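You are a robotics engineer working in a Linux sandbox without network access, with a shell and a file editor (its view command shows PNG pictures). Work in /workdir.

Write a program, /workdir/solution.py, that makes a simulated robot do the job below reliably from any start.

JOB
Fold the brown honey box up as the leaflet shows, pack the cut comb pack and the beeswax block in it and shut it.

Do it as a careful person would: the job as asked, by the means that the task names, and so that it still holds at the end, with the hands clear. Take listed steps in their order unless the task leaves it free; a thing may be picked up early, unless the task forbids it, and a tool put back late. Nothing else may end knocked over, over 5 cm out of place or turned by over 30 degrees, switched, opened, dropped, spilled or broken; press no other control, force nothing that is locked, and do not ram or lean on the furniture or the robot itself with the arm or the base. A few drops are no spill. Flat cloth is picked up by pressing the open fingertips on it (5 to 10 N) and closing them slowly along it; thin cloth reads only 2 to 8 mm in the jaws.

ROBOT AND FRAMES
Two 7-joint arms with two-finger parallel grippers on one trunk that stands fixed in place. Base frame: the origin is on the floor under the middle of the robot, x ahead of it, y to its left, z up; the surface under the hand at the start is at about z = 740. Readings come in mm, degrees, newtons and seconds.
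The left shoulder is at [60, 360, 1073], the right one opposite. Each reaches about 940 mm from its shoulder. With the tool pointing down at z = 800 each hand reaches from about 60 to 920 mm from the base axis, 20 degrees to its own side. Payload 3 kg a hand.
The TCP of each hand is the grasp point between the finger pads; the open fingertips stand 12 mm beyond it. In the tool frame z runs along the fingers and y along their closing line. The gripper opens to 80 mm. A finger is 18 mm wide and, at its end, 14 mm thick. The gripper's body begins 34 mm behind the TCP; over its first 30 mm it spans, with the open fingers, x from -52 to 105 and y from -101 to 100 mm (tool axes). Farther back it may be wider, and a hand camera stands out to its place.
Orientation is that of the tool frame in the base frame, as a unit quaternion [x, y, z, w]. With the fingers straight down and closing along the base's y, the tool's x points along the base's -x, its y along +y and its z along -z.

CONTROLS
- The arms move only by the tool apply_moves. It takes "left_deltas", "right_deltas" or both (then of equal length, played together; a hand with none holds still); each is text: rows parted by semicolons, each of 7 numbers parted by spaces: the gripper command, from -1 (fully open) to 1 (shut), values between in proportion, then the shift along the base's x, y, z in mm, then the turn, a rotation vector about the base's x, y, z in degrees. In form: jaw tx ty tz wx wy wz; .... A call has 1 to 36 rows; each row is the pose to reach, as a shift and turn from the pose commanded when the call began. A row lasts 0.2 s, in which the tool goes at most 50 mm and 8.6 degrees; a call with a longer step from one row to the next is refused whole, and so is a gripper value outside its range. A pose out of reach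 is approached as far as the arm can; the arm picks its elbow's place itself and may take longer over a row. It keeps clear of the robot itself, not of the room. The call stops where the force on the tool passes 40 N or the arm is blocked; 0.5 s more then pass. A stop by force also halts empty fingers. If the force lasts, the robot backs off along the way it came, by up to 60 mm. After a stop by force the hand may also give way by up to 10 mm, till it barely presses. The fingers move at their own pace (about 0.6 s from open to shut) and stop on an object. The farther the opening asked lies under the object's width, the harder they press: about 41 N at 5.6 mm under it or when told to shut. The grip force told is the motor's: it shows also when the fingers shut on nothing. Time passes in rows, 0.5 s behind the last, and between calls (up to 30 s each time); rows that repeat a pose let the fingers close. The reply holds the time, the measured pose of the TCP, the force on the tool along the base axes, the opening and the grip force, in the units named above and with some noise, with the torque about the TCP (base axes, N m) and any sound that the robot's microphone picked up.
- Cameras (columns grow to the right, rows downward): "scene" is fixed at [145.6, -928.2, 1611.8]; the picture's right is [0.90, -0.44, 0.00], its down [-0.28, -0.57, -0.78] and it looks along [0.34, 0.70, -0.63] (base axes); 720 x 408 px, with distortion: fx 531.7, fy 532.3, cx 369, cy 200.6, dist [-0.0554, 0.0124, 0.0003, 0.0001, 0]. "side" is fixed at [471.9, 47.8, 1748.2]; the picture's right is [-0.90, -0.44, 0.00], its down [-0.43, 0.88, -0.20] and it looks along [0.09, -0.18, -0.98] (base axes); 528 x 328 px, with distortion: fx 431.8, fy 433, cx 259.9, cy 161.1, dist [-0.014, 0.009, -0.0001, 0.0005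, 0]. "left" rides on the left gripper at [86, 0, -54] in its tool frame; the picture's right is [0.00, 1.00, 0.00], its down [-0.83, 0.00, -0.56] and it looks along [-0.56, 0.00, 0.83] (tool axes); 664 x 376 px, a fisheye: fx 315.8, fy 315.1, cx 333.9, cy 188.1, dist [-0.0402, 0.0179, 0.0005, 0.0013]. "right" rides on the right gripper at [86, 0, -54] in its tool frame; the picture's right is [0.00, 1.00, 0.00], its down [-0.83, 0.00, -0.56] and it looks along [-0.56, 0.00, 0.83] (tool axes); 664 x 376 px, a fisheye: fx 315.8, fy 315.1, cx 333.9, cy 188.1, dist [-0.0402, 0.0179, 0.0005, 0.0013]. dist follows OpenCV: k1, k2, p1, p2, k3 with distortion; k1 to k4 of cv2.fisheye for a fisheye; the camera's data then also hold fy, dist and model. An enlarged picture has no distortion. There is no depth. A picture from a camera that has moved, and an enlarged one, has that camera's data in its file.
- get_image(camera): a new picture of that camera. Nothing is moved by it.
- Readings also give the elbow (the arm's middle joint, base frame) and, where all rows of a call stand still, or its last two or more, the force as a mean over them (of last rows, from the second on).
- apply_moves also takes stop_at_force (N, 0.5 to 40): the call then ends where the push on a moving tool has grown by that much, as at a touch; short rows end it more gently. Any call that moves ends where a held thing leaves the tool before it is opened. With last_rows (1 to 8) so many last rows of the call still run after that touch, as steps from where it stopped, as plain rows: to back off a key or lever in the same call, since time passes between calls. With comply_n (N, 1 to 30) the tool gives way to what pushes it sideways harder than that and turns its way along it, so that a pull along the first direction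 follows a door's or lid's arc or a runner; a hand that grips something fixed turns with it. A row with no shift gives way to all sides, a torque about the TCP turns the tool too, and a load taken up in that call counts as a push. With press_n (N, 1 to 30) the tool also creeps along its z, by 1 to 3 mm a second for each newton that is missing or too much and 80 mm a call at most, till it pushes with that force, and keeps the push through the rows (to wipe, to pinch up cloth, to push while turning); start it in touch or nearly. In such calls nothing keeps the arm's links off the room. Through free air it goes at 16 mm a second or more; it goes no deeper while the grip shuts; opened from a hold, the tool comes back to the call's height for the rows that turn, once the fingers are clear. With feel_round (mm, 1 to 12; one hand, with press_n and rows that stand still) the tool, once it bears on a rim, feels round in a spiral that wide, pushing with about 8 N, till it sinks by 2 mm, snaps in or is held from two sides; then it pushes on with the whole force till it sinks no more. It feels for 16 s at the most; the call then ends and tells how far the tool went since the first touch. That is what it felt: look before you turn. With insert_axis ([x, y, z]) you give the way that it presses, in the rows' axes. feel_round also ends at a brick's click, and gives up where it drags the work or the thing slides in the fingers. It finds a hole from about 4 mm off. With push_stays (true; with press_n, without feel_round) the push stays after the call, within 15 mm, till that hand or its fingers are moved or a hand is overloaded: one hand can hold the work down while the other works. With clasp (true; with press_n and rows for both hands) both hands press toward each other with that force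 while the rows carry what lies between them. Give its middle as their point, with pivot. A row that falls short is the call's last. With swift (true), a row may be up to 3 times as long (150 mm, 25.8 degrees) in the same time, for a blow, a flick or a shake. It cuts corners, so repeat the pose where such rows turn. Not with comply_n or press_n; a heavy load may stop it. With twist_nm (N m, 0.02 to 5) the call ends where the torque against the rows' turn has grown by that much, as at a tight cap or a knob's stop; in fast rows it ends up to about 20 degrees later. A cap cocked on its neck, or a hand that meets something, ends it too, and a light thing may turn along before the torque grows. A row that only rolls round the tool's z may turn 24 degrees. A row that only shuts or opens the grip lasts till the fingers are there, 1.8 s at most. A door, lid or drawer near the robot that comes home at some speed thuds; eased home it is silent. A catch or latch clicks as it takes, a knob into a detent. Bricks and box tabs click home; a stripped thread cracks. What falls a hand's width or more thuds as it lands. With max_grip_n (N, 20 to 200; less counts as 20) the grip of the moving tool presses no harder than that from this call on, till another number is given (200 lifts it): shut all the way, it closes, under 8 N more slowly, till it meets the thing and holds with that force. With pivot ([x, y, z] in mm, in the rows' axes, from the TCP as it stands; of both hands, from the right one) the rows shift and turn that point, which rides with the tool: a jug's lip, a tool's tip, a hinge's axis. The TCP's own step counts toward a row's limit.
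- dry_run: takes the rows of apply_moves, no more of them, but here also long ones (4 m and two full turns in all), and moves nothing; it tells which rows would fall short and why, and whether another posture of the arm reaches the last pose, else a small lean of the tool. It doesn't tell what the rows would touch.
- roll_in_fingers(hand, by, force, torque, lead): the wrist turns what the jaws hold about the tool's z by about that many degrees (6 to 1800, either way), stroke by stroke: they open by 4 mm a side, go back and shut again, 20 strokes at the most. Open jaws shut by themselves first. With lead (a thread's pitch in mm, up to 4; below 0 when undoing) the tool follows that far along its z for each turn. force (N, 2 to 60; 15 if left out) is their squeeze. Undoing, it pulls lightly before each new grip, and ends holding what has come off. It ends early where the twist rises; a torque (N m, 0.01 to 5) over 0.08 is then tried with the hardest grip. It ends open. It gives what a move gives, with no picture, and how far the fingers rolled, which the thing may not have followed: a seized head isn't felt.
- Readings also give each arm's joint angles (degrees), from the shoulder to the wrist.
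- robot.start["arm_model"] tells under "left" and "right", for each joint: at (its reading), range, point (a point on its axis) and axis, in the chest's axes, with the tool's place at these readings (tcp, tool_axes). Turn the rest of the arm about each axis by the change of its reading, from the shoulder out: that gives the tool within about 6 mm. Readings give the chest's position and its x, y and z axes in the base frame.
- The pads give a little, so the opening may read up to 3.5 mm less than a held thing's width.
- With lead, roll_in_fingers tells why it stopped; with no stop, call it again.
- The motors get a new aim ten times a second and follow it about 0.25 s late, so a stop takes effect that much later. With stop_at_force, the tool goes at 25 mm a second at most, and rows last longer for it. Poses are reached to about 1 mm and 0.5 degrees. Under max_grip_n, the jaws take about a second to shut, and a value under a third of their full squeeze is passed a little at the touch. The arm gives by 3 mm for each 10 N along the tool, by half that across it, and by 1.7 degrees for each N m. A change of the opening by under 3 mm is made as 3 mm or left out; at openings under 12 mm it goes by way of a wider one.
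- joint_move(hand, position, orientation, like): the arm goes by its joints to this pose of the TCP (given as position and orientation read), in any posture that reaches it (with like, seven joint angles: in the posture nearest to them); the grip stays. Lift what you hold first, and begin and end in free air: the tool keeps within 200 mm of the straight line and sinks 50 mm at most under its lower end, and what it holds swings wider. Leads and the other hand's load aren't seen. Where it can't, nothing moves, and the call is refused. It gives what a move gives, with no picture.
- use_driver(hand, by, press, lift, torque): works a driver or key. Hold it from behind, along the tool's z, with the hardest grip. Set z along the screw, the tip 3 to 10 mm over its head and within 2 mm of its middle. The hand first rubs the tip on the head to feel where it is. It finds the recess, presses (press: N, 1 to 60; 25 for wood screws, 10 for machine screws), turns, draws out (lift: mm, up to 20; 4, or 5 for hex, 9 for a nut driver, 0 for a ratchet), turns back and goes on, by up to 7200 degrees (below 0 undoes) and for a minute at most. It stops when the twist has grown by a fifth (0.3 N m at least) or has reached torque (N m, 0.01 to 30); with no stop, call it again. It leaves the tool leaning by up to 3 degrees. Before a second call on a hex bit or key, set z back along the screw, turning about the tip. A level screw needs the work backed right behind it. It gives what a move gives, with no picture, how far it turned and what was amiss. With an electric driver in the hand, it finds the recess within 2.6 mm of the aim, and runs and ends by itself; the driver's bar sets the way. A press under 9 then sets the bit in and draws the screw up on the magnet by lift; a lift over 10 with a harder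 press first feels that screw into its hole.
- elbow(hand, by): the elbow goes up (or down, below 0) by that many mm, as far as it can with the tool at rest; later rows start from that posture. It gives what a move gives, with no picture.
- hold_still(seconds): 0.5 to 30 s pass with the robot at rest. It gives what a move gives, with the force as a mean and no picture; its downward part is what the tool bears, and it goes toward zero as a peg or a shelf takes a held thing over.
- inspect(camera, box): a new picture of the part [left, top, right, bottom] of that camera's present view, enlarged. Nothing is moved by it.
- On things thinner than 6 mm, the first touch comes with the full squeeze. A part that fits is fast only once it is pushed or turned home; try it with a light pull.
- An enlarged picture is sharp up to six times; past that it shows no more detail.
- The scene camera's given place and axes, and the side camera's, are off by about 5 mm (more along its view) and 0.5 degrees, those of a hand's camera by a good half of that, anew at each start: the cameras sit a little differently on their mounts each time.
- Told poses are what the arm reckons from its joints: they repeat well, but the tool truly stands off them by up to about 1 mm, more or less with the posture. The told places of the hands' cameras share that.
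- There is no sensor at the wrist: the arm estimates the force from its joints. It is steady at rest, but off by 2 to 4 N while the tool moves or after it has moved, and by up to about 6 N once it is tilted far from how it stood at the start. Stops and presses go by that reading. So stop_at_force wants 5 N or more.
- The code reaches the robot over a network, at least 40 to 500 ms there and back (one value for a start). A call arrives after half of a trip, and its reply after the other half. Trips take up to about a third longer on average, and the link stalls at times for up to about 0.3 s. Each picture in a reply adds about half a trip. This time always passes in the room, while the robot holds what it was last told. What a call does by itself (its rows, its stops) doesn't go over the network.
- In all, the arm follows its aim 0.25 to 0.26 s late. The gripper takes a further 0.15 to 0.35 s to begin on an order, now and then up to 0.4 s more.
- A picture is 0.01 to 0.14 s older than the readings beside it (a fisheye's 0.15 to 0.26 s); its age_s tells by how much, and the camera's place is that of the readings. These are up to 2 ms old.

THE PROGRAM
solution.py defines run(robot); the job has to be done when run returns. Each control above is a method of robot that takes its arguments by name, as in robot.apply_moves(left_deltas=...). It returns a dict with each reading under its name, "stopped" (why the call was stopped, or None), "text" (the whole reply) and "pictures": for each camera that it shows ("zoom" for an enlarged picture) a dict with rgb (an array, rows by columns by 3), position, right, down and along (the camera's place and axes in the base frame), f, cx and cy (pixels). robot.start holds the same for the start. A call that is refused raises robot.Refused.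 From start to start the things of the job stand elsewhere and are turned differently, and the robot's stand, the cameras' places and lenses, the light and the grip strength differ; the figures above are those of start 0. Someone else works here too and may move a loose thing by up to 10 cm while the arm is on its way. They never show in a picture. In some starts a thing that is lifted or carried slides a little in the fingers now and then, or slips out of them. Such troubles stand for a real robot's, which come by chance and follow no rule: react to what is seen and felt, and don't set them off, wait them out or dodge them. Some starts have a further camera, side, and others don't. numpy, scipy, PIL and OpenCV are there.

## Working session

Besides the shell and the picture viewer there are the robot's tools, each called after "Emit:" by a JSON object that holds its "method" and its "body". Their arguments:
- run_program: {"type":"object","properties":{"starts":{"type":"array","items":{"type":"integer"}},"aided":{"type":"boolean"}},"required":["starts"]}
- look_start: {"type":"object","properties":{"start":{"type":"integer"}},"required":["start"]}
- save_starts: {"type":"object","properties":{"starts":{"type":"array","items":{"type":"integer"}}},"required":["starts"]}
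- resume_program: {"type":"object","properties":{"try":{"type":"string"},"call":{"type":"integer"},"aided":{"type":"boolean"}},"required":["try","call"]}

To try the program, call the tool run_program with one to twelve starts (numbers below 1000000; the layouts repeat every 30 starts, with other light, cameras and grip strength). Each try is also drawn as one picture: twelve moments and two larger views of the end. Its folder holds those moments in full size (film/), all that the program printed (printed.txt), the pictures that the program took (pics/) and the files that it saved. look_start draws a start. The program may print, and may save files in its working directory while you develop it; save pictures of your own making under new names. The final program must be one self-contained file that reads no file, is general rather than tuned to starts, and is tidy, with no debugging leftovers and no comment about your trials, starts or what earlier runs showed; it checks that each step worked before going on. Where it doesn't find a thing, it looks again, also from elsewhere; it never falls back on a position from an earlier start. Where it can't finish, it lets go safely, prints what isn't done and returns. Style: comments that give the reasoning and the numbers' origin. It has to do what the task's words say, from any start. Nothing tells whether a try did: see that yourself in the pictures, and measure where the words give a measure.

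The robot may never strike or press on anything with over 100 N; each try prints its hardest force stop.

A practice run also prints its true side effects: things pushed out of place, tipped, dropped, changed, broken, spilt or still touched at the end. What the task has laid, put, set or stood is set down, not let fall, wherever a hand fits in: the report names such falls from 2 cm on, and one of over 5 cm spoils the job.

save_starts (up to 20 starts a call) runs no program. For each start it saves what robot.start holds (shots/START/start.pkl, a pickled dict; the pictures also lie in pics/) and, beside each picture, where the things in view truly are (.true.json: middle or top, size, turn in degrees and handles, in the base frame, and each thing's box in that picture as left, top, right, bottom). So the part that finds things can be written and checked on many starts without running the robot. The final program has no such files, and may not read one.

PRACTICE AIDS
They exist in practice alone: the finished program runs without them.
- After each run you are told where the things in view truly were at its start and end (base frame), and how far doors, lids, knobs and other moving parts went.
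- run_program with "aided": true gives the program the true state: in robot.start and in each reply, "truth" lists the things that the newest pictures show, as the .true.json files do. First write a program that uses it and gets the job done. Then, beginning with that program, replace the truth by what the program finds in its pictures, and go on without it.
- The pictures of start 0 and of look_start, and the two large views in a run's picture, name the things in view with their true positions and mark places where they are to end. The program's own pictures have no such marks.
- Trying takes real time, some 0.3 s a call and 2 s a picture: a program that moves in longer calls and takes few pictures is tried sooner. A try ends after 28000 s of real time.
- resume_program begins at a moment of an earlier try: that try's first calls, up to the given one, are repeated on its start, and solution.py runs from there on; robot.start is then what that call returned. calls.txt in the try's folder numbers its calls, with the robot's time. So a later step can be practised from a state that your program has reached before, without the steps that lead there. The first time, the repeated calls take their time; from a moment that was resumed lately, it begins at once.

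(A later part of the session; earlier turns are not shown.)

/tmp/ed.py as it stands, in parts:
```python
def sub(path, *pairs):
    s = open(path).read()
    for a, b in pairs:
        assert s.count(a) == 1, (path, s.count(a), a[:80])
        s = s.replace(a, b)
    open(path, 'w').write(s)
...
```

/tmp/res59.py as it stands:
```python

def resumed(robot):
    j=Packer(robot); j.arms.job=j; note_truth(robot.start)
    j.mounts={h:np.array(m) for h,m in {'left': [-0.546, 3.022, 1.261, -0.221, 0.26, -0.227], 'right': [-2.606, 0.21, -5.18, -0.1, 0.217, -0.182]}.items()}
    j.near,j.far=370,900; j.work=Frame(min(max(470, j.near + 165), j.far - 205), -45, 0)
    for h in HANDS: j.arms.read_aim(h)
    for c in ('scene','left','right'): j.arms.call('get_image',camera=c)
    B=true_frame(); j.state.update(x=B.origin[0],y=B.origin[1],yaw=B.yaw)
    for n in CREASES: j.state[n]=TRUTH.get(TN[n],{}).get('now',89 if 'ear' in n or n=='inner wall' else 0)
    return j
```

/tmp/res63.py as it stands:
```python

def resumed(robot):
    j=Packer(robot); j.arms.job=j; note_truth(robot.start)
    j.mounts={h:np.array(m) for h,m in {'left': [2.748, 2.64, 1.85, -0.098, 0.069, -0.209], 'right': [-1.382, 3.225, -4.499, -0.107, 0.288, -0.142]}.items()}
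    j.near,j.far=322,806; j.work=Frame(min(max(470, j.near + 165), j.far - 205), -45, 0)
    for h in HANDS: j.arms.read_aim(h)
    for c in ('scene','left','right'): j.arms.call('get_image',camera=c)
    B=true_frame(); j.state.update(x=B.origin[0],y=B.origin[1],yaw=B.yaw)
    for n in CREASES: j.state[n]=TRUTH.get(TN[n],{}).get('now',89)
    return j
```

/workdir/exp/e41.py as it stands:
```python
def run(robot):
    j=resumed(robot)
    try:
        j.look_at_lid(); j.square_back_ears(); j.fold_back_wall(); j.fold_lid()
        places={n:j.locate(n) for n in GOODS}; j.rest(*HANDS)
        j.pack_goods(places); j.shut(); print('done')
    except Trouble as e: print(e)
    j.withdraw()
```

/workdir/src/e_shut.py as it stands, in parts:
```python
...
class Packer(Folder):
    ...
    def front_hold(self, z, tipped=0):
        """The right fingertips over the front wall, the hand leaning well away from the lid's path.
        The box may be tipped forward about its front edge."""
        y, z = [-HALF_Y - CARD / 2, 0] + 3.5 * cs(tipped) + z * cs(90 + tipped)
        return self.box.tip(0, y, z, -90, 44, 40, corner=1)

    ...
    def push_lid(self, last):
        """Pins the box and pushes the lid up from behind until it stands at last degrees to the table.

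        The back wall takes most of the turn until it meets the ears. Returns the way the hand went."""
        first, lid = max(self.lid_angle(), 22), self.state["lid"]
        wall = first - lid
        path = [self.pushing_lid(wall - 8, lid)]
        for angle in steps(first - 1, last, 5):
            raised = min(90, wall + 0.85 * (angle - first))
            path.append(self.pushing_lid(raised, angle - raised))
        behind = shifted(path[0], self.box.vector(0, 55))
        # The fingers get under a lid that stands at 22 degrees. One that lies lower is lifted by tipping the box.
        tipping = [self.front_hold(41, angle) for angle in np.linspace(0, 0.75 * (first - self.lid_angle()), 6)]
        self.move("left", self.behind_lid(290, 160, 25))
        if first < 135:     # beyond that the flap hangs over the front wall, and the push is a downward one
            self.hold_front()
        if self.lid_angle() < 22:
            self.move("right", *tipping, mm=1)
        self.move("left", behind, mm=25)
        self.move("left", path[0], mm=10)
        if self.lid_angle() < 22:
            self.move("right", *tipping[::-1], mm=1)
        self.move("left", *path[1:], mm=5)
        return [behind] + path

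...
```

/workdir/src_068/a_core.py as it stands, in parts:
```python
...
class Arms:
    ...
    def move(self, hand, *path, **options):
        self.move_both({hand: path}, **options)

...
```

```bash
cd /workdir; cut -c1-215 runs/070_start59/log.txt | grep -v "get_image\| rest:\| view:" | tail -62
```

```text
 14  838.2 hold_front:1209 box 542 -27 742 y1.1 t0 RF12 hold_still 
 15  840.0 sweep_ear:1003 box 542 -27 741 y1.1 t0 L(14.1 90.8 10.9)(57.9 90.6 10.9) g43.8 f0.0 F(1 -2 4) RF13 fw=90 
 16  844.9 sweep_ear:1004 box 542 -27 741 y0.7 t0 L(42.7 42.5 16.2)(42.7 42.5 16.2) g0.0 f15.6 F(-1 2 2) RF12 rbe=152 
 17  849.6 sweep_ear:1005 box 542 -27 741 y0.7 t0 RF12 hold_still 
 18  852.3 sweep_ear:1008 box 542 -27 741 y0.7 t0 L(37.9 80.4 66.1)(37.9 80.4 66.1) g0.0 f15.0 F(0 -1 0) RF12 rbe=89 
 19  854.1 sweep_ear:1003 box 542 -27 741 y0.7 t0 L(-57.4 90.6 11.3)(-13.3 90.8 11.3) g44.1 f0.1 F(-1 -2 2) RF13 
 20  859.0 sweep_ear:1004 box 542 -27 741 y0.7 t0 L(-42.9 42.1 16.3)(-42.9 42.1 16.3) g0.0 f17.6 F(1 1 2) RF12 fw=89 lbe=154 
 21  863.7 sweep_ear:1005 box 542 -27 741 y0.7 t0 RF12 hold_still lbe=153 
 22  866.4 sweep_ear:1008 box 543 -27 741 y1.1 t0 L(-39.5 79.9 65.9)(-39.5 79.9 65.9) g0.0 f17.5 F(0 -1 1) RF11 lbe=90 
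 23  867.6 act:1287 box 543 -27 741 y1.1 t0 L(-0.4 162.1 139.9)(-0.4 162.1 139.9) g0.0 f16.9 F(-0 -1 0) RF12 
 24  869.1 release_front:1215 box 542 -27 742 y0.7 t0 R(20.6 -50.5 106.3)(-19.3 -50.6 106.3) g39.9 f0.1 F(1 -1 -1) 
    SEE 542.9 -25.9 y1.0 err(0.9 1.1 0.2) fw=89/89 wt=86/86 iw=93/93 rs=0/89 rfe=89/90 rbe=88/89 ls=0/89 lfe=89/90 lbe=88/90 ag 0.64 0.63 0.64 0.63 True
 33  894.2 push_lid:1262 box 542 -27 742 y0.7 t0 L(0.1 298.7 155.3)(0.1 298.7 155.3) g0.0 f17.1 F(-1 -0 0) 
 34  897.4 hold_front:1207 box 542 -27 742 y0.7 t0 R(21.4 -51.6 57.2)(-18.5 -51.8 57.1) g39.9 f0.0 F(-2 -1 -1) 
 35  899.7 hold_front:1208 box 542 -27 742 y0.7 t0 R(21.3 -51.2 52.4)(-18.9 -51.3 52.4) g40.2 f0.2 F(-6 0 12) 
 36  901.8 hold_front:1209 box 543 -27 742 y1.1 t0 RF13 hold_still 
 37  905.7 push_lid:1266 box 543 -30 757 y0.7 t15 R(21.2 -60.4 51.6)(-19.0 -60.7 51.5) g40.2 f0.5 F(-5 -2 13) 
 38  907.5 push_lid:1267 box 544 -30 758 y1.1 t16 L(-0.1 300.0 23.8)(-0.1 300.0 23.8) g0.0 f17.3 F(0 -1 1) RF12 
 39  909.4 push_lid:1268 box 544 -30 759 y1.1 t16 L(-0.4 245.0 24.2)(-0.4 245.0 24.2) g0.0 f17.1 F(1 -0 1) RF12 
 40  913.2 push_lid:1270 box 544 -26 745 y1.0 t3 R(20.5 -53.4 52.1)(-19.7 -53.3 52.0) g40.2 f0.5 F(-1 -1 11) l=5 fw=90 
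 41  921.1 push_lid:1271 box 545 -24 778 y1.0 t37 L(-2.0 140.4 144.6)(-2.0 140.4 144.6) g0.0 f17.1 F(-1 -0 0) l=1 fw=89 bw=7 
 42  927.0 push_lid:1271 box 545 -82 786 y1.0 t47 L(-0.7 92.0 157.6)(-0.7 92.0 157.6) g0.0 f17.0 F(0 6 0) lf=-9 l=-11 bw=18 
 43  929.6 act:1296 box 546 -82 786 y1.0 t47 hold_still 
 44  937.5 act:1297 box 545 -61 741 y1.0 t0 L(-1.3 267.5 42.9)(-1.3 267.5 42.9) g0.0 f17.4 F(-1 -1 2) lf=-1 l=0 bw=5 
 45  939.6 act:1297 box 545 -61 741 y1.0 t0 L(-1.2 330.8 24.1)(-1.2 330.8 24.1) g0.0 f16.9 F(-0 -3 0) 
 46  941.0 act:1298 box 545 -61 741 y1.0 t0 L(-1.4 334.2 156.4)(-1.4 334.2 156.4) g0.0 f17.1 F(-2 -1 -1) 
 47  942.5 release_front:1215 box 545 -61 741 y1.0 t0 R(18.6 -18.1 106.7)(-21.3 -18.0 106.6) g39.9 f0.0 F(-0 -0 -1) 
    SEE 545.7 -59.4 y1.3 err(0.7 1.6 0.3) fw=89/89 wt=86/86 iw=93/93 bw=6/5 rs=0/89 rfe=89/90 rbe=88/89 ls=0/89 lfe=89/90 lbe=88/90 ag 0.61 0.61 0.61 0.61 True
 56  966.4 push_lid:1262 box 545 -61 741 y1.0 t0 L(-1.2 299.3 156.2)(-1.2 299.3 156.2) g0.0 f17.3 F(1 1 1) 
 57  969.4 hold_front:1207 box 545 -61 741 y1.0 t0 R(21.5 -50.8 57.4)(-18.4 -51.0 57.5) g39.9 f0.1 F(-2 -0 1) 
 58  971.7 hold_front:1208 box 545 -61 741 y1.0 t0 R(21.7 -50.4 52.1)(-18.2 -50.6 52.1) g39.9 f0.0 F(-6 -1 12) fw=90 
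 59  973.9 hold_front:1209 box 545 -61 741 y1.0 t0 RF12 hold_still 
 60  976.7 push_lid:1266 box 546 -63 754 y1.0 t12 R(21.3 -58.2 51.8)(-18.6 -58.3 51.8) g39.9 f0.1 F(-4 -1 11) fw=89 
 61  978.6 push_lid:1267 box 546 -62 754 y1.0 t12 L(-2.0 298.4 23.6)(-2.0 298.4 23.6) g0.0 f17.2 F(-0 -0 0) RF12 
 62  980.4 push_lid:1268 box 546 -62 754 y1.0 t12 L(-1.5 244.0 23.4)(-1.5 244.0 23.4) g0.0 f17.1 F(-1 2 0) RF11 
 63  983.3 push_lid:1270 box 546 -61 742 y1.0 t1 R(21.7 -51.2 52.1)(-18.2 -51.3 52.1) g39.9 f0.1 F(-1 -1 10) lf=0 l=3 
 64  991.2 push_lid:1271 box 547 -60 747 y1.0 t5 L(-1.6 142.8 145.3)(-1.6 142.8 145.3) g0.0 f17.5 F(-1 1 -1) RF10 lf=2 l=12 fw=91 
 65  997.0 push_lid:1271 box 547 -59 746 y1.0 t5 L(-1.7 32.0 157.3)(-1.7 32.0 157.3) g0.0 f17.4 F(0 0 1) RF10 l=11 fw=90 rbe=90 bw=91 
 66  999.7 act:1296 box 546 -59 746 y1.0 t5 RF10 hold_still 
 67 1007.7 act:1297 box 546 -59 743 y1.0 t1 L(-1.3 232.6 42.8)(-1.3 232.6 42.8) g0.0 f17.4 F(-2 -1 2) RF11 l=1 fw=89 rbe=89 
 68 1009.8 act:1297 box 546 -59 743 y1.0 t1 L(-2.0 295.7 23.5)(-2.0 295.7 23.5) g0.0 f16.9 F(2 -2 1) RF10 bw=44 
 69 1012.0 act:1298 box 546 -60 742 y1.0 t1 L(-1.8 298.3 157.0)(-1.8 298.3 157.0) g0.0 f17.3 F(-1 -1 1) RF11 
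 70 1013.5 release_front:1215 box 546 -61 741 y1.0 t0 R(20.3 -50.9 106.3)(-19.6 -51.0 106.4) g39.9 f0.0 F(-0 1 -2) lf=1 l=0 bw=42 
    SEE 546.1 -58.3 y1.2 err(0.2 2.7 0.2) fw=87/89 wt=86/86 iw=93/93 bw=42/42 rs=0/89 rfe=89/90 rbe=88/89 ls=0/89 lfe=89/90 lbe=88/90 ag 0.64 0.64 0.64 0.64 True
 79 1037.9 act:1314 box 546 -61 741 y1.0 t0 L(-20.2 106.3 208.6)(19.7 106.5 208.6) g39.9 f0.1 F(1 -0 3) 
 80 1041.0 hold_front:1207 box 546 -61 741 y1.0 t0 R(20.6 -49.6 58.0)(-19.3 -49.9 57.9) g39.9 f0.0 F(1 0 -1) 
 81 1043.2 hold_front:1208 box 546 -61 741 y1.0 t0 R(21.0 -49.5 52.3)(-19.2 -49.8 52.3) g40.2 f0.3 F(-3 0 11) fw=90 
 82 1045.4 hold_front:1209 box 546 -61 741 y1.0 t0 RF12 hold_still 
 83 1047.5 act:1316 box 546 -61 741 y1.0 t0 L(-20.6 106.6 69.0)(19.3 106.8 69.0) g39.9 f0.1 F(-0 -1 3) RF12 
 84 1052.2 act:1317 box 546 -61 741 y1.0 t0 L(-20.1 142.2 9.8)(19.8 142.3 10.0) g39.9 f0.0 F(0 0 3) RF12 l=-2 bw=5 
 85 1054.6 act:1318 box 546 -61 741 y1.1 t0 L(-19.8 142.3 2.9)(20.4 142.3 3.1) g40.2 f0.8 F(-2 2 11) RF12 l=0 bw=0 
 86 1063.2 act:1319 box 546 -61 741 y1.1 t0 LF11 RF11 hold_still 
 87 1067.1 act:1320 box 546 -61 741 y1.0 t0 L(-20.9 133.9 118.2)(19.0 134.1 118.2) g39.9 f0.0 F(0 -1 -0) RF12 bw=6 
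 88 1068.6 release_front:1215 box 546 -61 741 y1.0 t0 R(20.6 -49.8 106.9)(-19.3 -49.9 106.8) g39.9 f0.0 F(-0 1 -1) fw=89 
    SEE 546.8 -59.6 y1.2 err(0.8 1.4 0.2) fw=89/89 wt=86/86 iw=93/93 bw=7/6 rs=0/89 rfe=89/90 rbe=88/89 ls=0/89 lfe=89/90 lbe=88/90 ag 0.64 0.64 0.64 0.64 True
    SEE 546.8 -59.6 y1.2 err(0.8 1.4 0.2) fw=89/89 wt=86/86 iw=93/93 bw=7/6 rs=0/89 rfe=89/90 rbe=88/89 ls=0/89 lfe=89/90 lbe=88/90 ag 0.57 0.57 0.58 0.56 False
100 1100.6 overview:539 box 546 -61 741 y1.0 t0 L(-79.6 362.7 299.1)(0.5 361.6 299.1) g80.1 f0.0 F(-0 1 1) R(-10.5 -239.7 299.9)(-90.6 -237.9 299.9) g80.1 f0.1 F(1 -1 -1) 
    SEE 546.8 -59.6 y1.2 err(0.8 1.4 0.2) fw=89/89 wt=86/86 iw=93/93 bw=7/6 rs=0/89 rfe=89/90 rbe=88/89 ls=0/89 lfe=89/90 lbe=88/90 ag 0.44 0.43 0.44 0.43 False
103 1103.8 overview:539 box 546 -61 741 y1.0 t0 L(-161.7 284.0 299.6)(-81.6 282.9 299.6) g80.1 f0.1 F(1 2 -0) R(-89.7 -158.0 300.1)(-169.8 -156.3 299.9) g80.1 f0.0 F(1 -1 -1) 
    SEE 546.8 -59.6 y1.2 err(0.8 1.4 0.2) fw=89/89 wt=86/86 iw=93/93 bw=7/6 rs=0/89 rfe=89/90 rbe=88/89 ls=0/89 lfe=89/90 lbe=88/90 ag 0.49 0.49 0.49 0.49 False
106 1108.0 overview:539 box 546 -61 741 y1.0 t0 L(21.2 460.8 299.6)(101.3 459.8 299.6) g80.1 f0.0 F(1 -0 1) R(87.8 -341.7 300.0)(7.7 -340.0 300.0) g80.1 f0.0 F(-0 2 -2) 
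    SEE 546.8 -59.6 y1.2 err(0.8 1.4 0.2) fw=89/89 wt=86/86 iw=93/93 bw=7/6 rs=0/89 rfe=89/90 rbe=88/89 ls=0/89 lfe=89/90 lbe=88/90 ag 0.28 0.28 0.28 0.28 False
```

```bash
cd /workdir; sed -i "s/89 if 'ear' in n or n=='inner wall' else 0/0 if n in ('back wall','lid','flap') or 'wing' in n else 89/" /tmp/res59.py
cat > /tmp/p.py <<'E'
exec(open('tools/ed.py').read())
sub('src/e_shut.py',('''        self.move("left", *path[1:], mm=5)
        return [behind] + path''','''        if self.holder:     # about 23 N, as the crease's moment would tip the box out from under a light hold
            self.move("right", self.front_hold(36.5), mm=1.3)
        self.move("left", *path[1:], mm=5)
        return [behind] + path'''))
E
python3 /tmp/p.py; ./mkd /tmp/res59.py exp/e41.py; cp /tmp/res59.py /tmp/res63.py exp/
```

```text
(no output)
```

Emit:
{"method": "resume_program", "body": {"try": "064_start59", "call": 366, "aided": true}}

```text
start 59: the program ran to its end; ended at 1490 s after 286 calls; force stops 1, the hardest at 40 N; side effects: none; picture: runs/071_start59/film.png
truly, at the start (base frame, mm): brown honey box middle [600.0, -17.0, 741.0], turned -74.0 degrees; cut comb pack middle [606.0, 234.0, 750.0], turned -32.0 degrees; brown honey box inside top [602.0, -17.0, 743.0], turned -74.0 degrees; beeswax block middle [471.0, -196.0, 748.0], turned 176.0 degrees; brown honey box right front ear middle [544.0, -135.0, 741.0], turned to -0.0 degrees (shut 90.0, open 0.0); brown honey box inner wall middle [472.0, -53.0, 741.0], turned to 0.0 degrees (shut 90.0, open 0.0); brown honey box wall top middle [496.0, -47.0, 741.0], turned to -0.0 degrees (shut 90.0, open 0.0); brown honey box front wall middle [520.0, -40.0, 741.0], turned to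 -0.0 degrees (shut 90.0, open 0.0); brown honey box right side middle [627.0, -112.0, 741.0], turned to 0.0 degrees (shut 90.0, open 0.0); brown honey box left side middle [574.0, 77.0, 741.0], turned to 0.0 degrees (shut 90.0, open 0.0); brown honey box left front ear middle [492.0, 54.0, 741.0], turned to -0.0 degrees (shut 90.0, open 0.0); brown honey box right back ear middle [706.0, -89.0, 741.0], turned to 0.0 degrees (shut 90.0, open 0.0); brown honey box left back ear middle [653.0, 99.0, 741.0], turned to 0.0 degrees (shut 90.0, open 0.0); brown honey box back wall middle [680.0, 5.0, 741.0], turned to -0.0 degrees (shut 90.0, open 0.0); brown honey box left lid wing middle [734.0, 111.0, 741.0], turned to 0.0 degrees (shut 90.0, open 0.0)
truly, at the end (base frame, mm): brown honey box middle [546.0, -55.0, 741.0], turned 0.0 degrees; cut comb pack middle [509.0, -50.0, 753.0], turned -90.0 degrees; brown honey box inside top [546.0, -53.0, 743.0], turned 0.0 degrees; beeswax block middle [568.0, -50.0, 751.0], turned -91.0 degrees; brown honey box wall top middle [546.0, -113.0, 785.0], turned to 85.7 degrees (shut 90.0, open 0.0); brown honey box front wall middle [546.0, -117.0, 763.0], turned to 89.3 degrees (shut 90.0, open 0.0); brown honey box inner wall middle [546.0, -109.0, 764.0], turned to 93.3 degrees (shut 90.0, open 0.0); brown honey box lid flap middle [546.0, -105.0, 767.0], turned to 86.1 degrees (shut 90.0, open 0.0)
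truly, parts that move: brown honey box right front ear turns from 90 (shut) to 0 (open) degrees: -0 at the start, -0 to 89.5 on the way, 89.5 at the end; brown honey box inner wall turns from 90 (shut) to 0 (open) degrees: 0 at the start, 0 to 93.3 on the way, 93.3 at the end; brown honey box wall top turns from 90 (shut) to 0 (open) degrees: -0 at the start, -0 to 86.1 on the way, 85.7 at the end; brown honey box front wall turns from 90 (shut) to 0 (open) degrees: -0 at the start, -0 to 90.6 on the way, 89.3 at the end; brown honey box right side turns from 90 (shut) to 0 (open) degrees: 0 at the start, 0 to 89.5 on the way, 89.5 at the end; brown honey box left side turns from 90 (shut) to 0 (open) degrees: 0 at the start, 0 to 89.5 on the way, 89.5 at the end; brown honey box left front ear turns from 90 (shut) to 0 (open) degrees: -0 at the start, -0 to 90.9 on the way, 89.5 at the end; brown honey box right back ear turns from 90 (shut) to 0 (open) degrees: 0 at the start, 0 to 151.5 on the way, 89.3 at the end
folding the flap: stopped in row 1 (left hand): the force on the tool passed its limit at 40 N (the readings are from after the stop); the commanded pose is now the measured one
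done
```

```bash
cd /workdir; cut -c1-200 runs/071_start59/log.txt | grep -v "get_image\| rest:\| view:\|sweep_ear\|hold_front:120[789]" | sed -n 3,175p | sed 's/ fw=[0-9/]* wt=[0-9/]* iw=[0-9/]*//; s/ [rl]s=[0-9]*\/[0-9]* [rl]fe=[0-9/]* [rl]be=[0-9/]*//g; s/box //' | awk '!/bite:/ || /STOP/ || /t[1-9]/' | head -130
```

```text
 23  866.1 act:1289 543 -27 741 y1.1 t0 L(-0.2 161.9 139.7)(-0.2 161.9 139.7) g0.0 f17.2 F(-0 -0 1) RF12 
 24  867.6 release_front:1215 542 -27 742 y0.7 t0 R(20.8 -51.5 105.8)(-19.1 -51.5 105.8) g39.9 f0.1 F(-1 -0 -1) 
    SEE 542.7 -25.6 y0.9 err(0.7 1.4 0.2) ag 0.95 0.95 True
 33  889.4 push_lid:1262 542 -27 742 y0.7 t0 L(-0.2 299.3 155.7)(-0.2 299.3 155.7) g0.0 f17.5 F(-1 0 2) 
 37  900.9 push_lid:1266 543 -30 757 y0.7 t15 R(21.0 -60.2 51.6)(-18.9 -60.4 51.6) g39.9 f0.1 F(-3 -2 11) fw=89 
 38  902.7 push_lid:1267 543 -29 757 y0.7 t15 L(-0.9 299.1 24.1)(-0.9 299.1 24.1) g0.0 f17.3 F(0 -0 0) RF13 
 39  904.5 push_lid:1268 544 -29 758 y1.1 t16 L(-0.5 244.6 23.4)(-0.5 244.6 23.4) g0.0 f17.0 F(-0 1 1) RF10 
 40  908.4 push_lid:1270 544 -26 744 y1.0 t3 R(20.2 -53.5 52.2)(-19.7 -53.4 52.2) g39.9 f0.0 F(-0 -2 10) l=5 fw=90 
 41  909.9 push_lid:1272 544 -26 743 y1.0 t1 R(20.4 -52.0 51.9)(-19.5 -52.0 51.9) g39.9 f0.1 F(-5 -2 20) lf=1 l=6 fw=91 
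 42  917.8 push_lid:1273 545 -25 748 y1.0 t6 L(-2.5 141.0 144.5)(-2.5 141.0 144.5) g0.0 f17.4 F(-0 0 -0) RF20 lf=2 l=12 
 43  923.6 push_lid:1273 545 -24 747 y1.0 t5 L(-2.8 31.8 157.6)(-2.8 31.8 157.6) g0.0 f16.6 F(-2 1 1) RF19 l=11 fw=90 rbe=90 bw=91 
 44  926.3 act:1298 545 -25 747 y1.0 t5 RF19 hold_still l=10 
 45  934.2 act:1299 545 -25 743 y1.0 t1 L(-2.1 231.6 42.6)(-2.1 231.6 42.6) g0.0 f17.1 F(-1 -1 2) RF18 l=1 fw=89 rbe=89 
 46  936.2 act:1299 545 -25 743 y1.0 t2 L(-2.2 295.2 23.8)(-2.2 295.2 23.8) g0.0 f17.1 F(-1 -2 2) RF18 bw=44 
 47  937.8 act:1300 545 -25 743 y1.0 t1 L(-2.6 298.3 156.9)(-2.6 298.3 156.9) g0.0 f17.3 F(0 0 -0) RF19 
 48  939.5 release_front:1215 543 -27 741 y1.0 t0 R(20.5 -51.9 106.4)(-19.4 -51.9 106.5) g39.9 f0.0 F(1 -1 -0) lf=1 l=0 bw=41 
    SEE 543.2 -25.1 y0.8 err(0.2 1.9 -0.2) bw=42/41 ag 0.92 0.91 True
 57  962.5 act:1316 543 -27 741 y1.0 t0 L(-19.3 107.6 209.1)(20.6 107.4 209.0) g39.9 f0.0 F(-0 1 3) 
 61  972.5 act:1318 544 -27 741 y1.0 t0 L(-20.5 107.1 68.6)(19.4 106.9 68.6) g39.9 f0.1 F(1 -0 3) RF13 
 62  977.1 act:1319 544 -27 741 y1.0 t0 L(-20.0 142.3 10.7)(19.9 142.2 10.7) g39.9 f0.1 F(0 -1 3) RF13 l=-2 bw=6 
 63  979.6 act:1320 544 -27 741 y0.7 t0 L(-21.2 142.3 2.9)(18.7 142.4 2.9) g39.9 f0.1 F(-1 2 9) RF12 l=0 bw=0 
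 64  988.3 act:1321 544 -27 741 y0.7 t0 LF9 RF12 hold_still 
 65  992.1 act:1322 544 -27 741 y1.0 t0 L(-20.9 133.9 119.1)(19.0 133.9 119.1) g39.9 f0.1 F(-1 -1 -0) RF12 bw=6 
 66  993.6 release_front:1215 544 -28 741 y1.0 t0 R(19.0 -49.4 106.4)(-20.9 -49.4 106.4) g39.9 f0.0 F(-2 -1 -2) bw=7 
    SEE 544.3 -26.3 y0.9 err(0.4 1.7 -0.1) bw=7/7 ag 0.95 0.95 True
    SEE 544.4 -28.0 y0.7 err(0.4 0.0 -0.3) bw=7/7 ag 1.01 1.01 True
 77 1018.9 bite:820 544 -28 744 y1.0 t2 L(58.9 171.6 11.4)(113.6 171.2 7.1) g54.9 f0.1 F(0 -1 1) 
 78 1020.8 bite:821 544 -27 747 y1.0 t5 L(58.9 170.2 5.3)(113.3 169.8 1.3) g54.6 f0.2 F(-1 1 6) 
 79 1022.6 bite:823 544 -28 747 y1.0 t5 L(50.0 172.1 5.3)(105.2 171.7 1.2) g55.3 f0.8 F(5 -0 3) l=-1 
 80 1024.7 bite:825 544 -28 749 y1.0 t7 L(50.4 172.1 2.6)(106.0 171.8 0.6) g55.6 f1.8 F(-1 2 23) l=0 
 81 1025.6 bite:827 544 -28 749 y1.0 t7 L(50.4 172.1 2.6)(106.0 171.8 0.6) g55.6 f2.0 F(-1 2 23) 
 82 1027.0 bite:829 544 -28 749 y1.0 t7 L(50.5 172.0 2.6)(105.4 171.7 0.6) g54.9 f7.3 F(-3 2 24) 
 83 1032.7 bite:829 544 -28 749 y1.0 t7 L(51.1 172.0 2.6)(105.0 171.7 0.7) g53.9 f12.3 F(-3 2 25) 
 84 1036.3 stroke:850 544 -28 749 y1.0 t7 L(51.1 171.8 6.6)(97.2 171.4 24.0) g49.3 f5.7 F(1 2 18) rlw=43 
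 85 1037.5 stroke:851 544 -28 749 y1.0 t7 LF18 hold_still 
 86 1039.4 stroke:856 543 -29 745 y2.0 t4 L(55.2 171.7 16.3)(98.4 170.8 33.2) g46.5 f0.1 F(-0 -2 1) rlw=19 
 87 1041.0 stroke:857 543 -29 741 y2.0 t0 L(39.1 172.7 111.1)(118.8 170.8 111.3) g79.8 f0.0 F(1 -0 1) bw=8 
    SEE 542.7 -28.7 y1.5 err(-0.3 0.3 -0.5) bw=8/8 rlw=18/19 ag 0.98 0.98 True
 90 1045.5 bite:820 543 -29 745 y2.0 t4 L(46.4 172.1 10.3)(112.1 171.5 6.0) g65.8 f0.0 F(0 -0 1) l=-1 
 91 1047.4 bite:821 543 -28 748 y2.0 t6 L(47.0 171.1 5.3)(112.0 170.6 1.0) g65.1 f0.0 F(-2 -1 5) 
 92 1049.3 bite:823 543 -29 748 y2.0 t6 L(38.9 172.0 5.3)(104.8 171.7 1.1) g66.1 f0.9 F(2 0 6) 
 93 1051.1 bite:825 542 -29 750 y2.0 t8 L(39.2 172.0 2.6)(105.7 171.6 2.0) g66.5 f1.7 F(-4 2 19) l=0 rlw=20 
 94 1052.2 bite:827 542 -29 750 y2.0 t8 L(39.2 172.1 2.6)(106.0 171.6 1.6) g66.8 f2.6 F(-5 3 23) 
 95 1053.7 bite:829 542 -29 750 y2.0 t8 L(39.2 171.9 2.6)(104.7 171.5 1.6) g65.5 f5.9 F(-6 3 24) 
 96 1059.4 bite:829 542 -29 750 y2.0 t8 L(39.8 171.8 2.6)(104.6 171.2 1.8) g64.8 f11.8 F(-5 2 24) rlw=21 
 97 1068.0 stroke:850 542 -29 750 y2.0 t8 L(39.0 171.4 7.0)(60.4 171.2 16.5) g23.4 f0.4 F(2 1 22) rlw=131 
 98 1070.7 stroke:850 542 -29 750 y2.0 t8 L(39.7 171.2 5.6)(54.4 171.1 10.1) g15.4 f0.1 F(0 1 21) rlw=158 
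 99 1075.3 stroke:851 542 -29 750 y2.0 t8 LF21 hold_still 
100 1078.6 stroke:853 541 -29 750 y2.0 t8 L(39.3 171.2 7.8)(80.3 170.9 27.4) g45.5 f0.1 F(1 -2 17) rlw=92 
101 1080.5 stroke:856 541 -29 745 y2.0 t3 L(38.6 172.1 19.4)(81.1 171.8 39.8) g47.2 f0.1 F(0 -1 2) 
102 1082.1 stroke:857 541 -29 741 y2.0 t0 L(36.4 172.2 110.3)(116.5 171.2 110.1) g80.1 f0.0 F(-1 -1 0) 
    SEE 540.8 -29.3 y2.2 err(-0.2 -0.3 0.2) bw=8/8 rlw=92/92 ag 0.96 0.96 True
    SEE 541.2 -29.5 y2.2 err(0.2 -0.5 0.2) bw=8/8 rlw=91/92 ag 0.97 0.97 True
107 1088.8 bite:820 541 -29 746 y2.0 t4 L(-111.7 170.5 6.7)(-57.0 170.9 11.0) g54.9 f0.1 F(-0 -0 2) l=-1 
108 1090.7 bite:821 541 -29 749 y2.0 t7 L(-112.0 171.5 1.2)(-57.3 171.8 5.3) g54.9 f0.1 F(-0 -0 5) 
109 1092.7 bite:823 542 -30 749 y1.0 t7 L(-108.2 170.6 1.1)(-52.8 171.9 5.2) g55.6 f1.7 F(-3 -2 7) 
110 1094.8 bite:825 542 -30 751 y1.0 t8 L(-107.7 170.5 0.5)(-52.8 171.9 2.5) g54.9 f0.0 F(-8 4 26) l=0 
111 1095.6 bite:827 542 -30 751 y1.0 t8 L(-107.7 170.5 0.5)(-52.8 171.9 2.5) g54.9 f0.1 F(-7 3 24) 
112 1097.0 bite:829 542 -30 751 y1.0 t8 L(-107.6 170.5 0.5)(-52.7 171.9 2.5) g54.9 f6.3 F(-7 3 24) 
113 1102.7 bite:829 542 -30 751 y1.0 t8 L(-107.3 170.6 0.5)(-52.8 171.9 2.5) g54.6 f13.1 F(-7 3 24) 
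114 1106.3 stroke:850 543 -30 751 y1.0 t9 L(-99.5 170.3 23.7)(-52.9 171.5 6.4) g49.7 f6.5 F(-9 3 21) llw=42 
115 1107.5 stroke:851 543 -30 751 y1.0 t9 LF20 hold_still 
116 1109.4 stroke:856 544 -31 746 y1.0 t4 L(-98.5 171.9 34.8)(-55.2 172.8 18.0) g46.5 f0.0 F(-0 -0 -1) llw=19 
117 1110.8 stroke:857 544 -31 741 y1.0 t0 L(-119.3 170.8 111.8)(-39.9 172.2 112.0) g79.4 f0.0 F(-0 0 1) bw=9 
    SEE 544.1 -31.0 y1.2 err(0.1 -0.0 0.2) bw=9/9 rlw=92/92 llw=18/19 ag 0.96 0.96 True
120 1115.2 bite:820 544 -31 747 y1.0 t5 L(-111.3 172.2 6.1)(-46.0 172.7 10.5) g65.5 f0.0 F(1 -0 3) 
121 1117.1 bite:821 544 -30 749 y1.0 t7 L(-110.8 170.2 0.9)(-45.5 170.5 5.2) g65.5 f0.0 F(-0 0 8) 
122 1119.0 bite:823 544 -31 749 y0.0 t7 L(-106.5 169.6 0.8)(-40.5 171.1 5.0) g66.1 f0.9 F(-2 -3 4) l=-1 
123 1120.9 bite:825 545 -31 751 y0.0 t9 L(-106.2 169.9 1.6)(-40.7 171.4 2.6) g65.5 f0.0 F(-11 3 23) llw=20 l=0 
124 1121.7 bite:827 545 -31 751 y0.0 t9 L(-106.1 169.8 1.4)(-40.7 171.5 2.6) g65.5 f0.1 F(-12 4 25) 
125 1123.1 bite:829 545 -31 751 y0.0 t9 L(-105.7 169.7 1.5)(-40.7 171.4 2.5) g65.1 f6.3 F(-9 4 25) 
126 1128.8 bite:829 545 -31 751 y0.0 t9 L(-105.5 169.5 1.6)(-40.5 171.2 2.6) g65.1 f12.8 F(-9 5 25) 
127 1136.6 stroke:850 546 -31 751 y0.0 t9 L(-62.8 170.2 16.7)(-40.7 170.7 7.0) g24.1 f0.0 F(-8 1 23) llw=129 
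128 1139.3 stroke:850 546 -31 751 y0.0 t9 L(-55.0 170.5 9.2)(-41.2 170.8 5.2) g14.3 f0.1 F(-6 0 21) llw=161 rlw=90 
129 1143.9 stroke:851 546 -31 751 y0.0 t9 LF21 hold_still 
130 1147.2 stroke:853 546 -31 751 y0.0 t9 L(-80.9 170.1 26.4)(-40.0 170.8 7.4) g45.1 f0.1 F(-3 -1 16) llw=94 
131 1149.0 stroke:856 546 -32 746 y0.0 t4 L(-83.2 171.3 40.7)(-40.6 172.0 20.3) g47.2 f0.0 F(-1 -0 -1) 
132 1150.7 stroke:857 546 -32 741 y0.0 t0 L(-118.5 170.7 110.8)(-38.4 172.7 111.2) g80.1 f0.0 F(1 -1 1) 
    SEE 546.1 -31.9 y0.4 err(0.1 0.1 0.4) bw=9/9 rlw=89/90 llw=93/94 ag 1.00 0.99 True
    SEE 545.6 -32.2 y0.3 err(-0.4 -0.2 0.3) bw=9/9 rlw=90/90 llw=93/94 ag 1.02 1.02 True
    SEE 547.0 -30.5 y0.3 err(1.0 1.5 0.3) bw=9/9 lf=3/1 rlw=89/90 llw=94/94 ag 0.97 0.96 True
139 1161.4 bite:820 546 -32 747 y0.0 t5 L(0.5 204.7 11.1)(0.3 258.4 6.9) g53.9 f0.1 F(-1 -1 2) l=-1 
140 1163.2 bite:821 546 -31 750 y0.0 t8 L(-0.1 203.6 5.3)(-0.3 257.3 1.2) g53.9 f0.1 F(0 0 4) 
141 1165.1 bite:823 545 -33 750 y0.0 t8 L(1.3 198.0 5.5)(1.0 252.1 1.4) g54.2 f1.0 F(0 4 6) 
142 1167.2 bite:825 545 -33 751 y0.0 t9 L(1.8 196.7 2.7)(1.4 251.2 0.7) g54.6 f1.1 F(-8 6 25) l=0 
143 1168.0 bite:827 545 -33 751 y0.0 t9 L(1.8 196.7 2.7)(1.4 251.2 0.7) g54.6 f1.0 F(-8 6 25) 
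144 1169.4 bite:829 545 -33 751 y0.0 t9 L(1.9 196.9 2.7)(1.5 251.0 0.7) g54.2 f8.5 F(-8 6 25) 
145 1173.0 stroke:850 545 -33 751 y0.0 t9 L(2.0 196.0 6.6)(1.7 242.3 23.7) g49.3 f7.5 F(-4 7 20) lf=42 
146 1174.2 stroke:851 545 -33 751 y0.0 t9 LF19 hold_still 
147 1176.0 stroke:856 545 -37 747 y0.0 t5 L(1.2 201.9 16.9)(0.8 244.7 33.3) g45.8 f0.1 F(1 -2 1) lf=18 
148 1177.6 stroke:857 545 -37 741 y0.0 t0 L(1.4 185.7 111.3)(1.2 265.5 111.5) g79.8 f0.1 F(-0 0 1) bw=10 
    SEE 546.9 -35.8 y0.1 err(1.9 1.2 0.1) bw=9/10 lf=20/18 rlw=89/90 llw=94/94 ag 0.96 0.96 True
151 1181.9 bite:820 545 -37 747 y0.0 t6 L(2.2 185.6 11.1)(2.0 256.5 6.7) g71.0 f0.0 F(-0 0 2) l=-1 bw=9 
152 1183.7 bite:821 545 -37 750 y0.0 t8 L(1.9 185.4 5.3)(1.8 256.3 1.0) g71.0 f0.6 F(4 0 4) 
153 1185.6 bite:823 545 -37 750 y0.0 t8 L(1.1 177.9 5.4)(1.0 249.6 1.1) g71.8 f2.1 F(0 5 6) 
154 1187.5 bite:825 545 -39 752 y0.0 t9 L(1.4 178.8 2.7)(1.2 249.8 1.5) g71.0 f0.5 F(-5 4 21) lf=20 l=0 
155 1188.3 bite:827 545 -39 752 y0.0 t9 L(1.4 178.8 2.5)(1.2 249.8 1.3) g71.0 f0.2 F(-7 5 24) 
156 1189.7 bite:829 545 -39 752 y0.0 t9 L(1.5 178.7 2.6)(1.5 249.7 1.4) g71.0 f6.7 F(-6 5 24) 
157 1190.9 bite:829 545 -44 752 y0.0 t10 L(1.6 188.2 3.2)(1.5 250.8 2.4) g62.6 f0.0 F(0 3 5) lf=21 bw=10 STOP stopped in row 1 (left hand): the force on the tool passed its limit at 40 N (the read
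158 1194.7 draw_out:635 545 -46 741 y0.0 t0 L(1.9 182.7 72.3)(1.7 262.5 71.5) g79.8 f0.0 F(1 0 2) lf=20 
159 1195.8 draw_out:637 545 -46 741 y0.0 t0 L(1.8 183.1 152.5)(1.5 262.9 151.7) g79.8 f0.0 F(-0 -2 0) 
    SEE 546.3 -44.5 y-0.1 err(1.3 1.5 -0.1) bw=9/10 lf=21/20 rlw=89/90 llw=95/94 ag 0.95 0.96 True
163 1204.9 bite:820 545 -46 747 y0.0 t5 L(2.4 186.6 10.2)(2.4 257.1 5.8) g70.7 f0.0 F(-1 2 2) l=-1 bw=9 
164 1206.8 bite:821 545 -45 750 y0.0 t8 L(2.5 185.3 5.0)(2.3 255.9 0.9) g70.7 f0.0 F(-2 1 6) 
165 1208.6 bite:823 545 -46 750 y0.0 t8 L(2.8 178.3 4.9)(2.6 249.2 0.8) g71.0 f0.9 F(-0 2 2) 
166 1210.5 bite:825 545 -47 752 y0.0 t9 L(3.5 177.9 2.5)(3.9 248.9 1.9) g71.0 f0.9 F(-6 5 21) lf=21 l=0 
167 1211.3 bite:827 545 -47 752 y0.0 t9 L(3.5 178.0 2.5)(3.9 248.9 1.7) g71.0 f0.9 F(-7 5 24) 
168 1212.7 bite:829 545 -47 752 y0.0 t9 L(3.5 177.9 2.5)(3.9 248.6 1.7) g70.7 f9.0 F(-7 5 24) 
169 1220.4 stroke:850 545 -47 752 y0.0 t9 L(4.3 178.5 8.0)(4.2 204.4 22.0) g29.4 f0.1 F(-1 8 24) lf=123 
170 1225.0 stroke:851 545 -48 752 y0.0 t9 LF24 hold_still lf=124 
171 1227.9 stroke:853 545 -48 752 y0.0 t9 L(4.2 179.3 6.2)(4.2 232.7 25.0) g56.7 f0.1 F(-0 3 18) lf=71 
172 1229.8 stroke:856 544 -49 746 y0.0 t4 L(3.5 180.3 17.8)(3.7 235.4 38.2) g58.8 f0.0 F(-1 0 0) bw=10 
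173 1232.0 stroke:857 544 -50 741 y0.0 t0 L(3.4 184.1 109.9)(3.4 263.9 110.5) g79.8 f0.1 F(0 -1 0) 
    SEE 545.1 -48.9 y-0.2 err(1.1 1.1 -0.2) bw=10/10 lf=70/71 rlw=90/90 llw=95/94 ag 0.94 0.94 True
    SEE 545.2 -48.6 y0.1 err(1.2 1.4 0.1) bw=12/10 lf=71/71 rlw=91/90 llw=93/94 ag 0.86 0.85 0.86 0.85 True
185 1260.7 push_lid:1262 544 -50 741 y0.0 t0 L(0.6 299.7 156.6)(0.6 299.7 156.6) g0.0 f17.5 F(-1 1 -0) 
189 1271.0 push_lid:1266 544 -50 749 y0.0 t7 R(22.0 -57.1 52.2)(-17.9 -57.1 52.2) g39.9 f0.0 F(-3 0 12) 
190 1272.8 push_lid:1267 545 -51 749 y0.0 t7 L(-0.1 271.7 23.1)(-0.1 271.7 23.1) g0.0 f17.5 F(-1 0 1) RF12 
191 1274.7 push_lid:1268 545 -51 749 y0.0 t7 L(-0.2 216.2 24.1)(-0.2 216.2 24.1) g0.0 f17.2 F(-1 -0 -0) RF12 
192 1277.5 push_lid:1270 545 -50 741 y0.0 t0 R(21.2 -51.7 51.9)(-18.7 -51.7 51.9) g39.9 f0.1 F(-3 -2 13) fw=90 
193 1279.0 push_lid:1272 545 -50 741 y0.0 t0 R(21.3 -51.2 51.7)(-18.6 -51.1 51.7) g39.9 f0.0 F(-7 -1 23) lfe=91 
194 1286.9 push_lid:1273 545 -50 742 y0.0 t0 L(-0.7 94.8 102.1)(-0.7 94.8 102.1) g0.0 f17.2 F(-0 -2 -0) RF23 l=6 fw=91 bw=72 
195 1289.7 push_lid:1273 545 -50 742 y0.0 t0 L(-0.4 58.0 80.3)(-0.4 58.0 80.3) g0.0 f17.4 F(1 2 1) RF22 l=12 rbe=90 bw=91 
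196 1292.4 act:1298 545 -50 742 y0.0 t0 RF22 hold_still l=11 
197 1298.9 act:1299 546 -50 741 y0.0 t0 L(-1.8 269.8 23.8)(-1.8 269.8 23.8) g0.0 f17.7 F(0 -2 -0) RF22 l=1 rbe=89 bw=44 
198 1300.3 act:1300 546 -50 741 y0.0 t0 L(-1.7 300.1 156.6)(-1.7 300.1 156.6) g0.0 f17.5 F(0 -1 1) RF21 
199 1302.0 release_front:1215 545 -51 741 y0.0 t0 R(20.4 -50.9 106.2)(-19.5 -50.8 106.3) g39.9 f0.0 F(-1 -1 -2) fw=89 lfe=90 
    SEE 545.6 -49.2 y-0.3 err(0.6 1.8 -0.3) bw=45/44 lf=71/71 rlw=91/90 llw=91/94 ag 0.88 0.87 True
208 1323.4 overview:539 545 -51 741 y0.0 t0 L(-84.7 350.9 299.6)(-5.3 351.1 299.4) g79.4 f0.0 F(-1 1 2) R(-4.6 -248.5 299.6)(-84.7 -248.5 299.6) g80.1 f0.0 F(1 -0 -0) 
    FIND comb pack (array([ 471., -399.]), 92) err [1. 2.] 1.0
```

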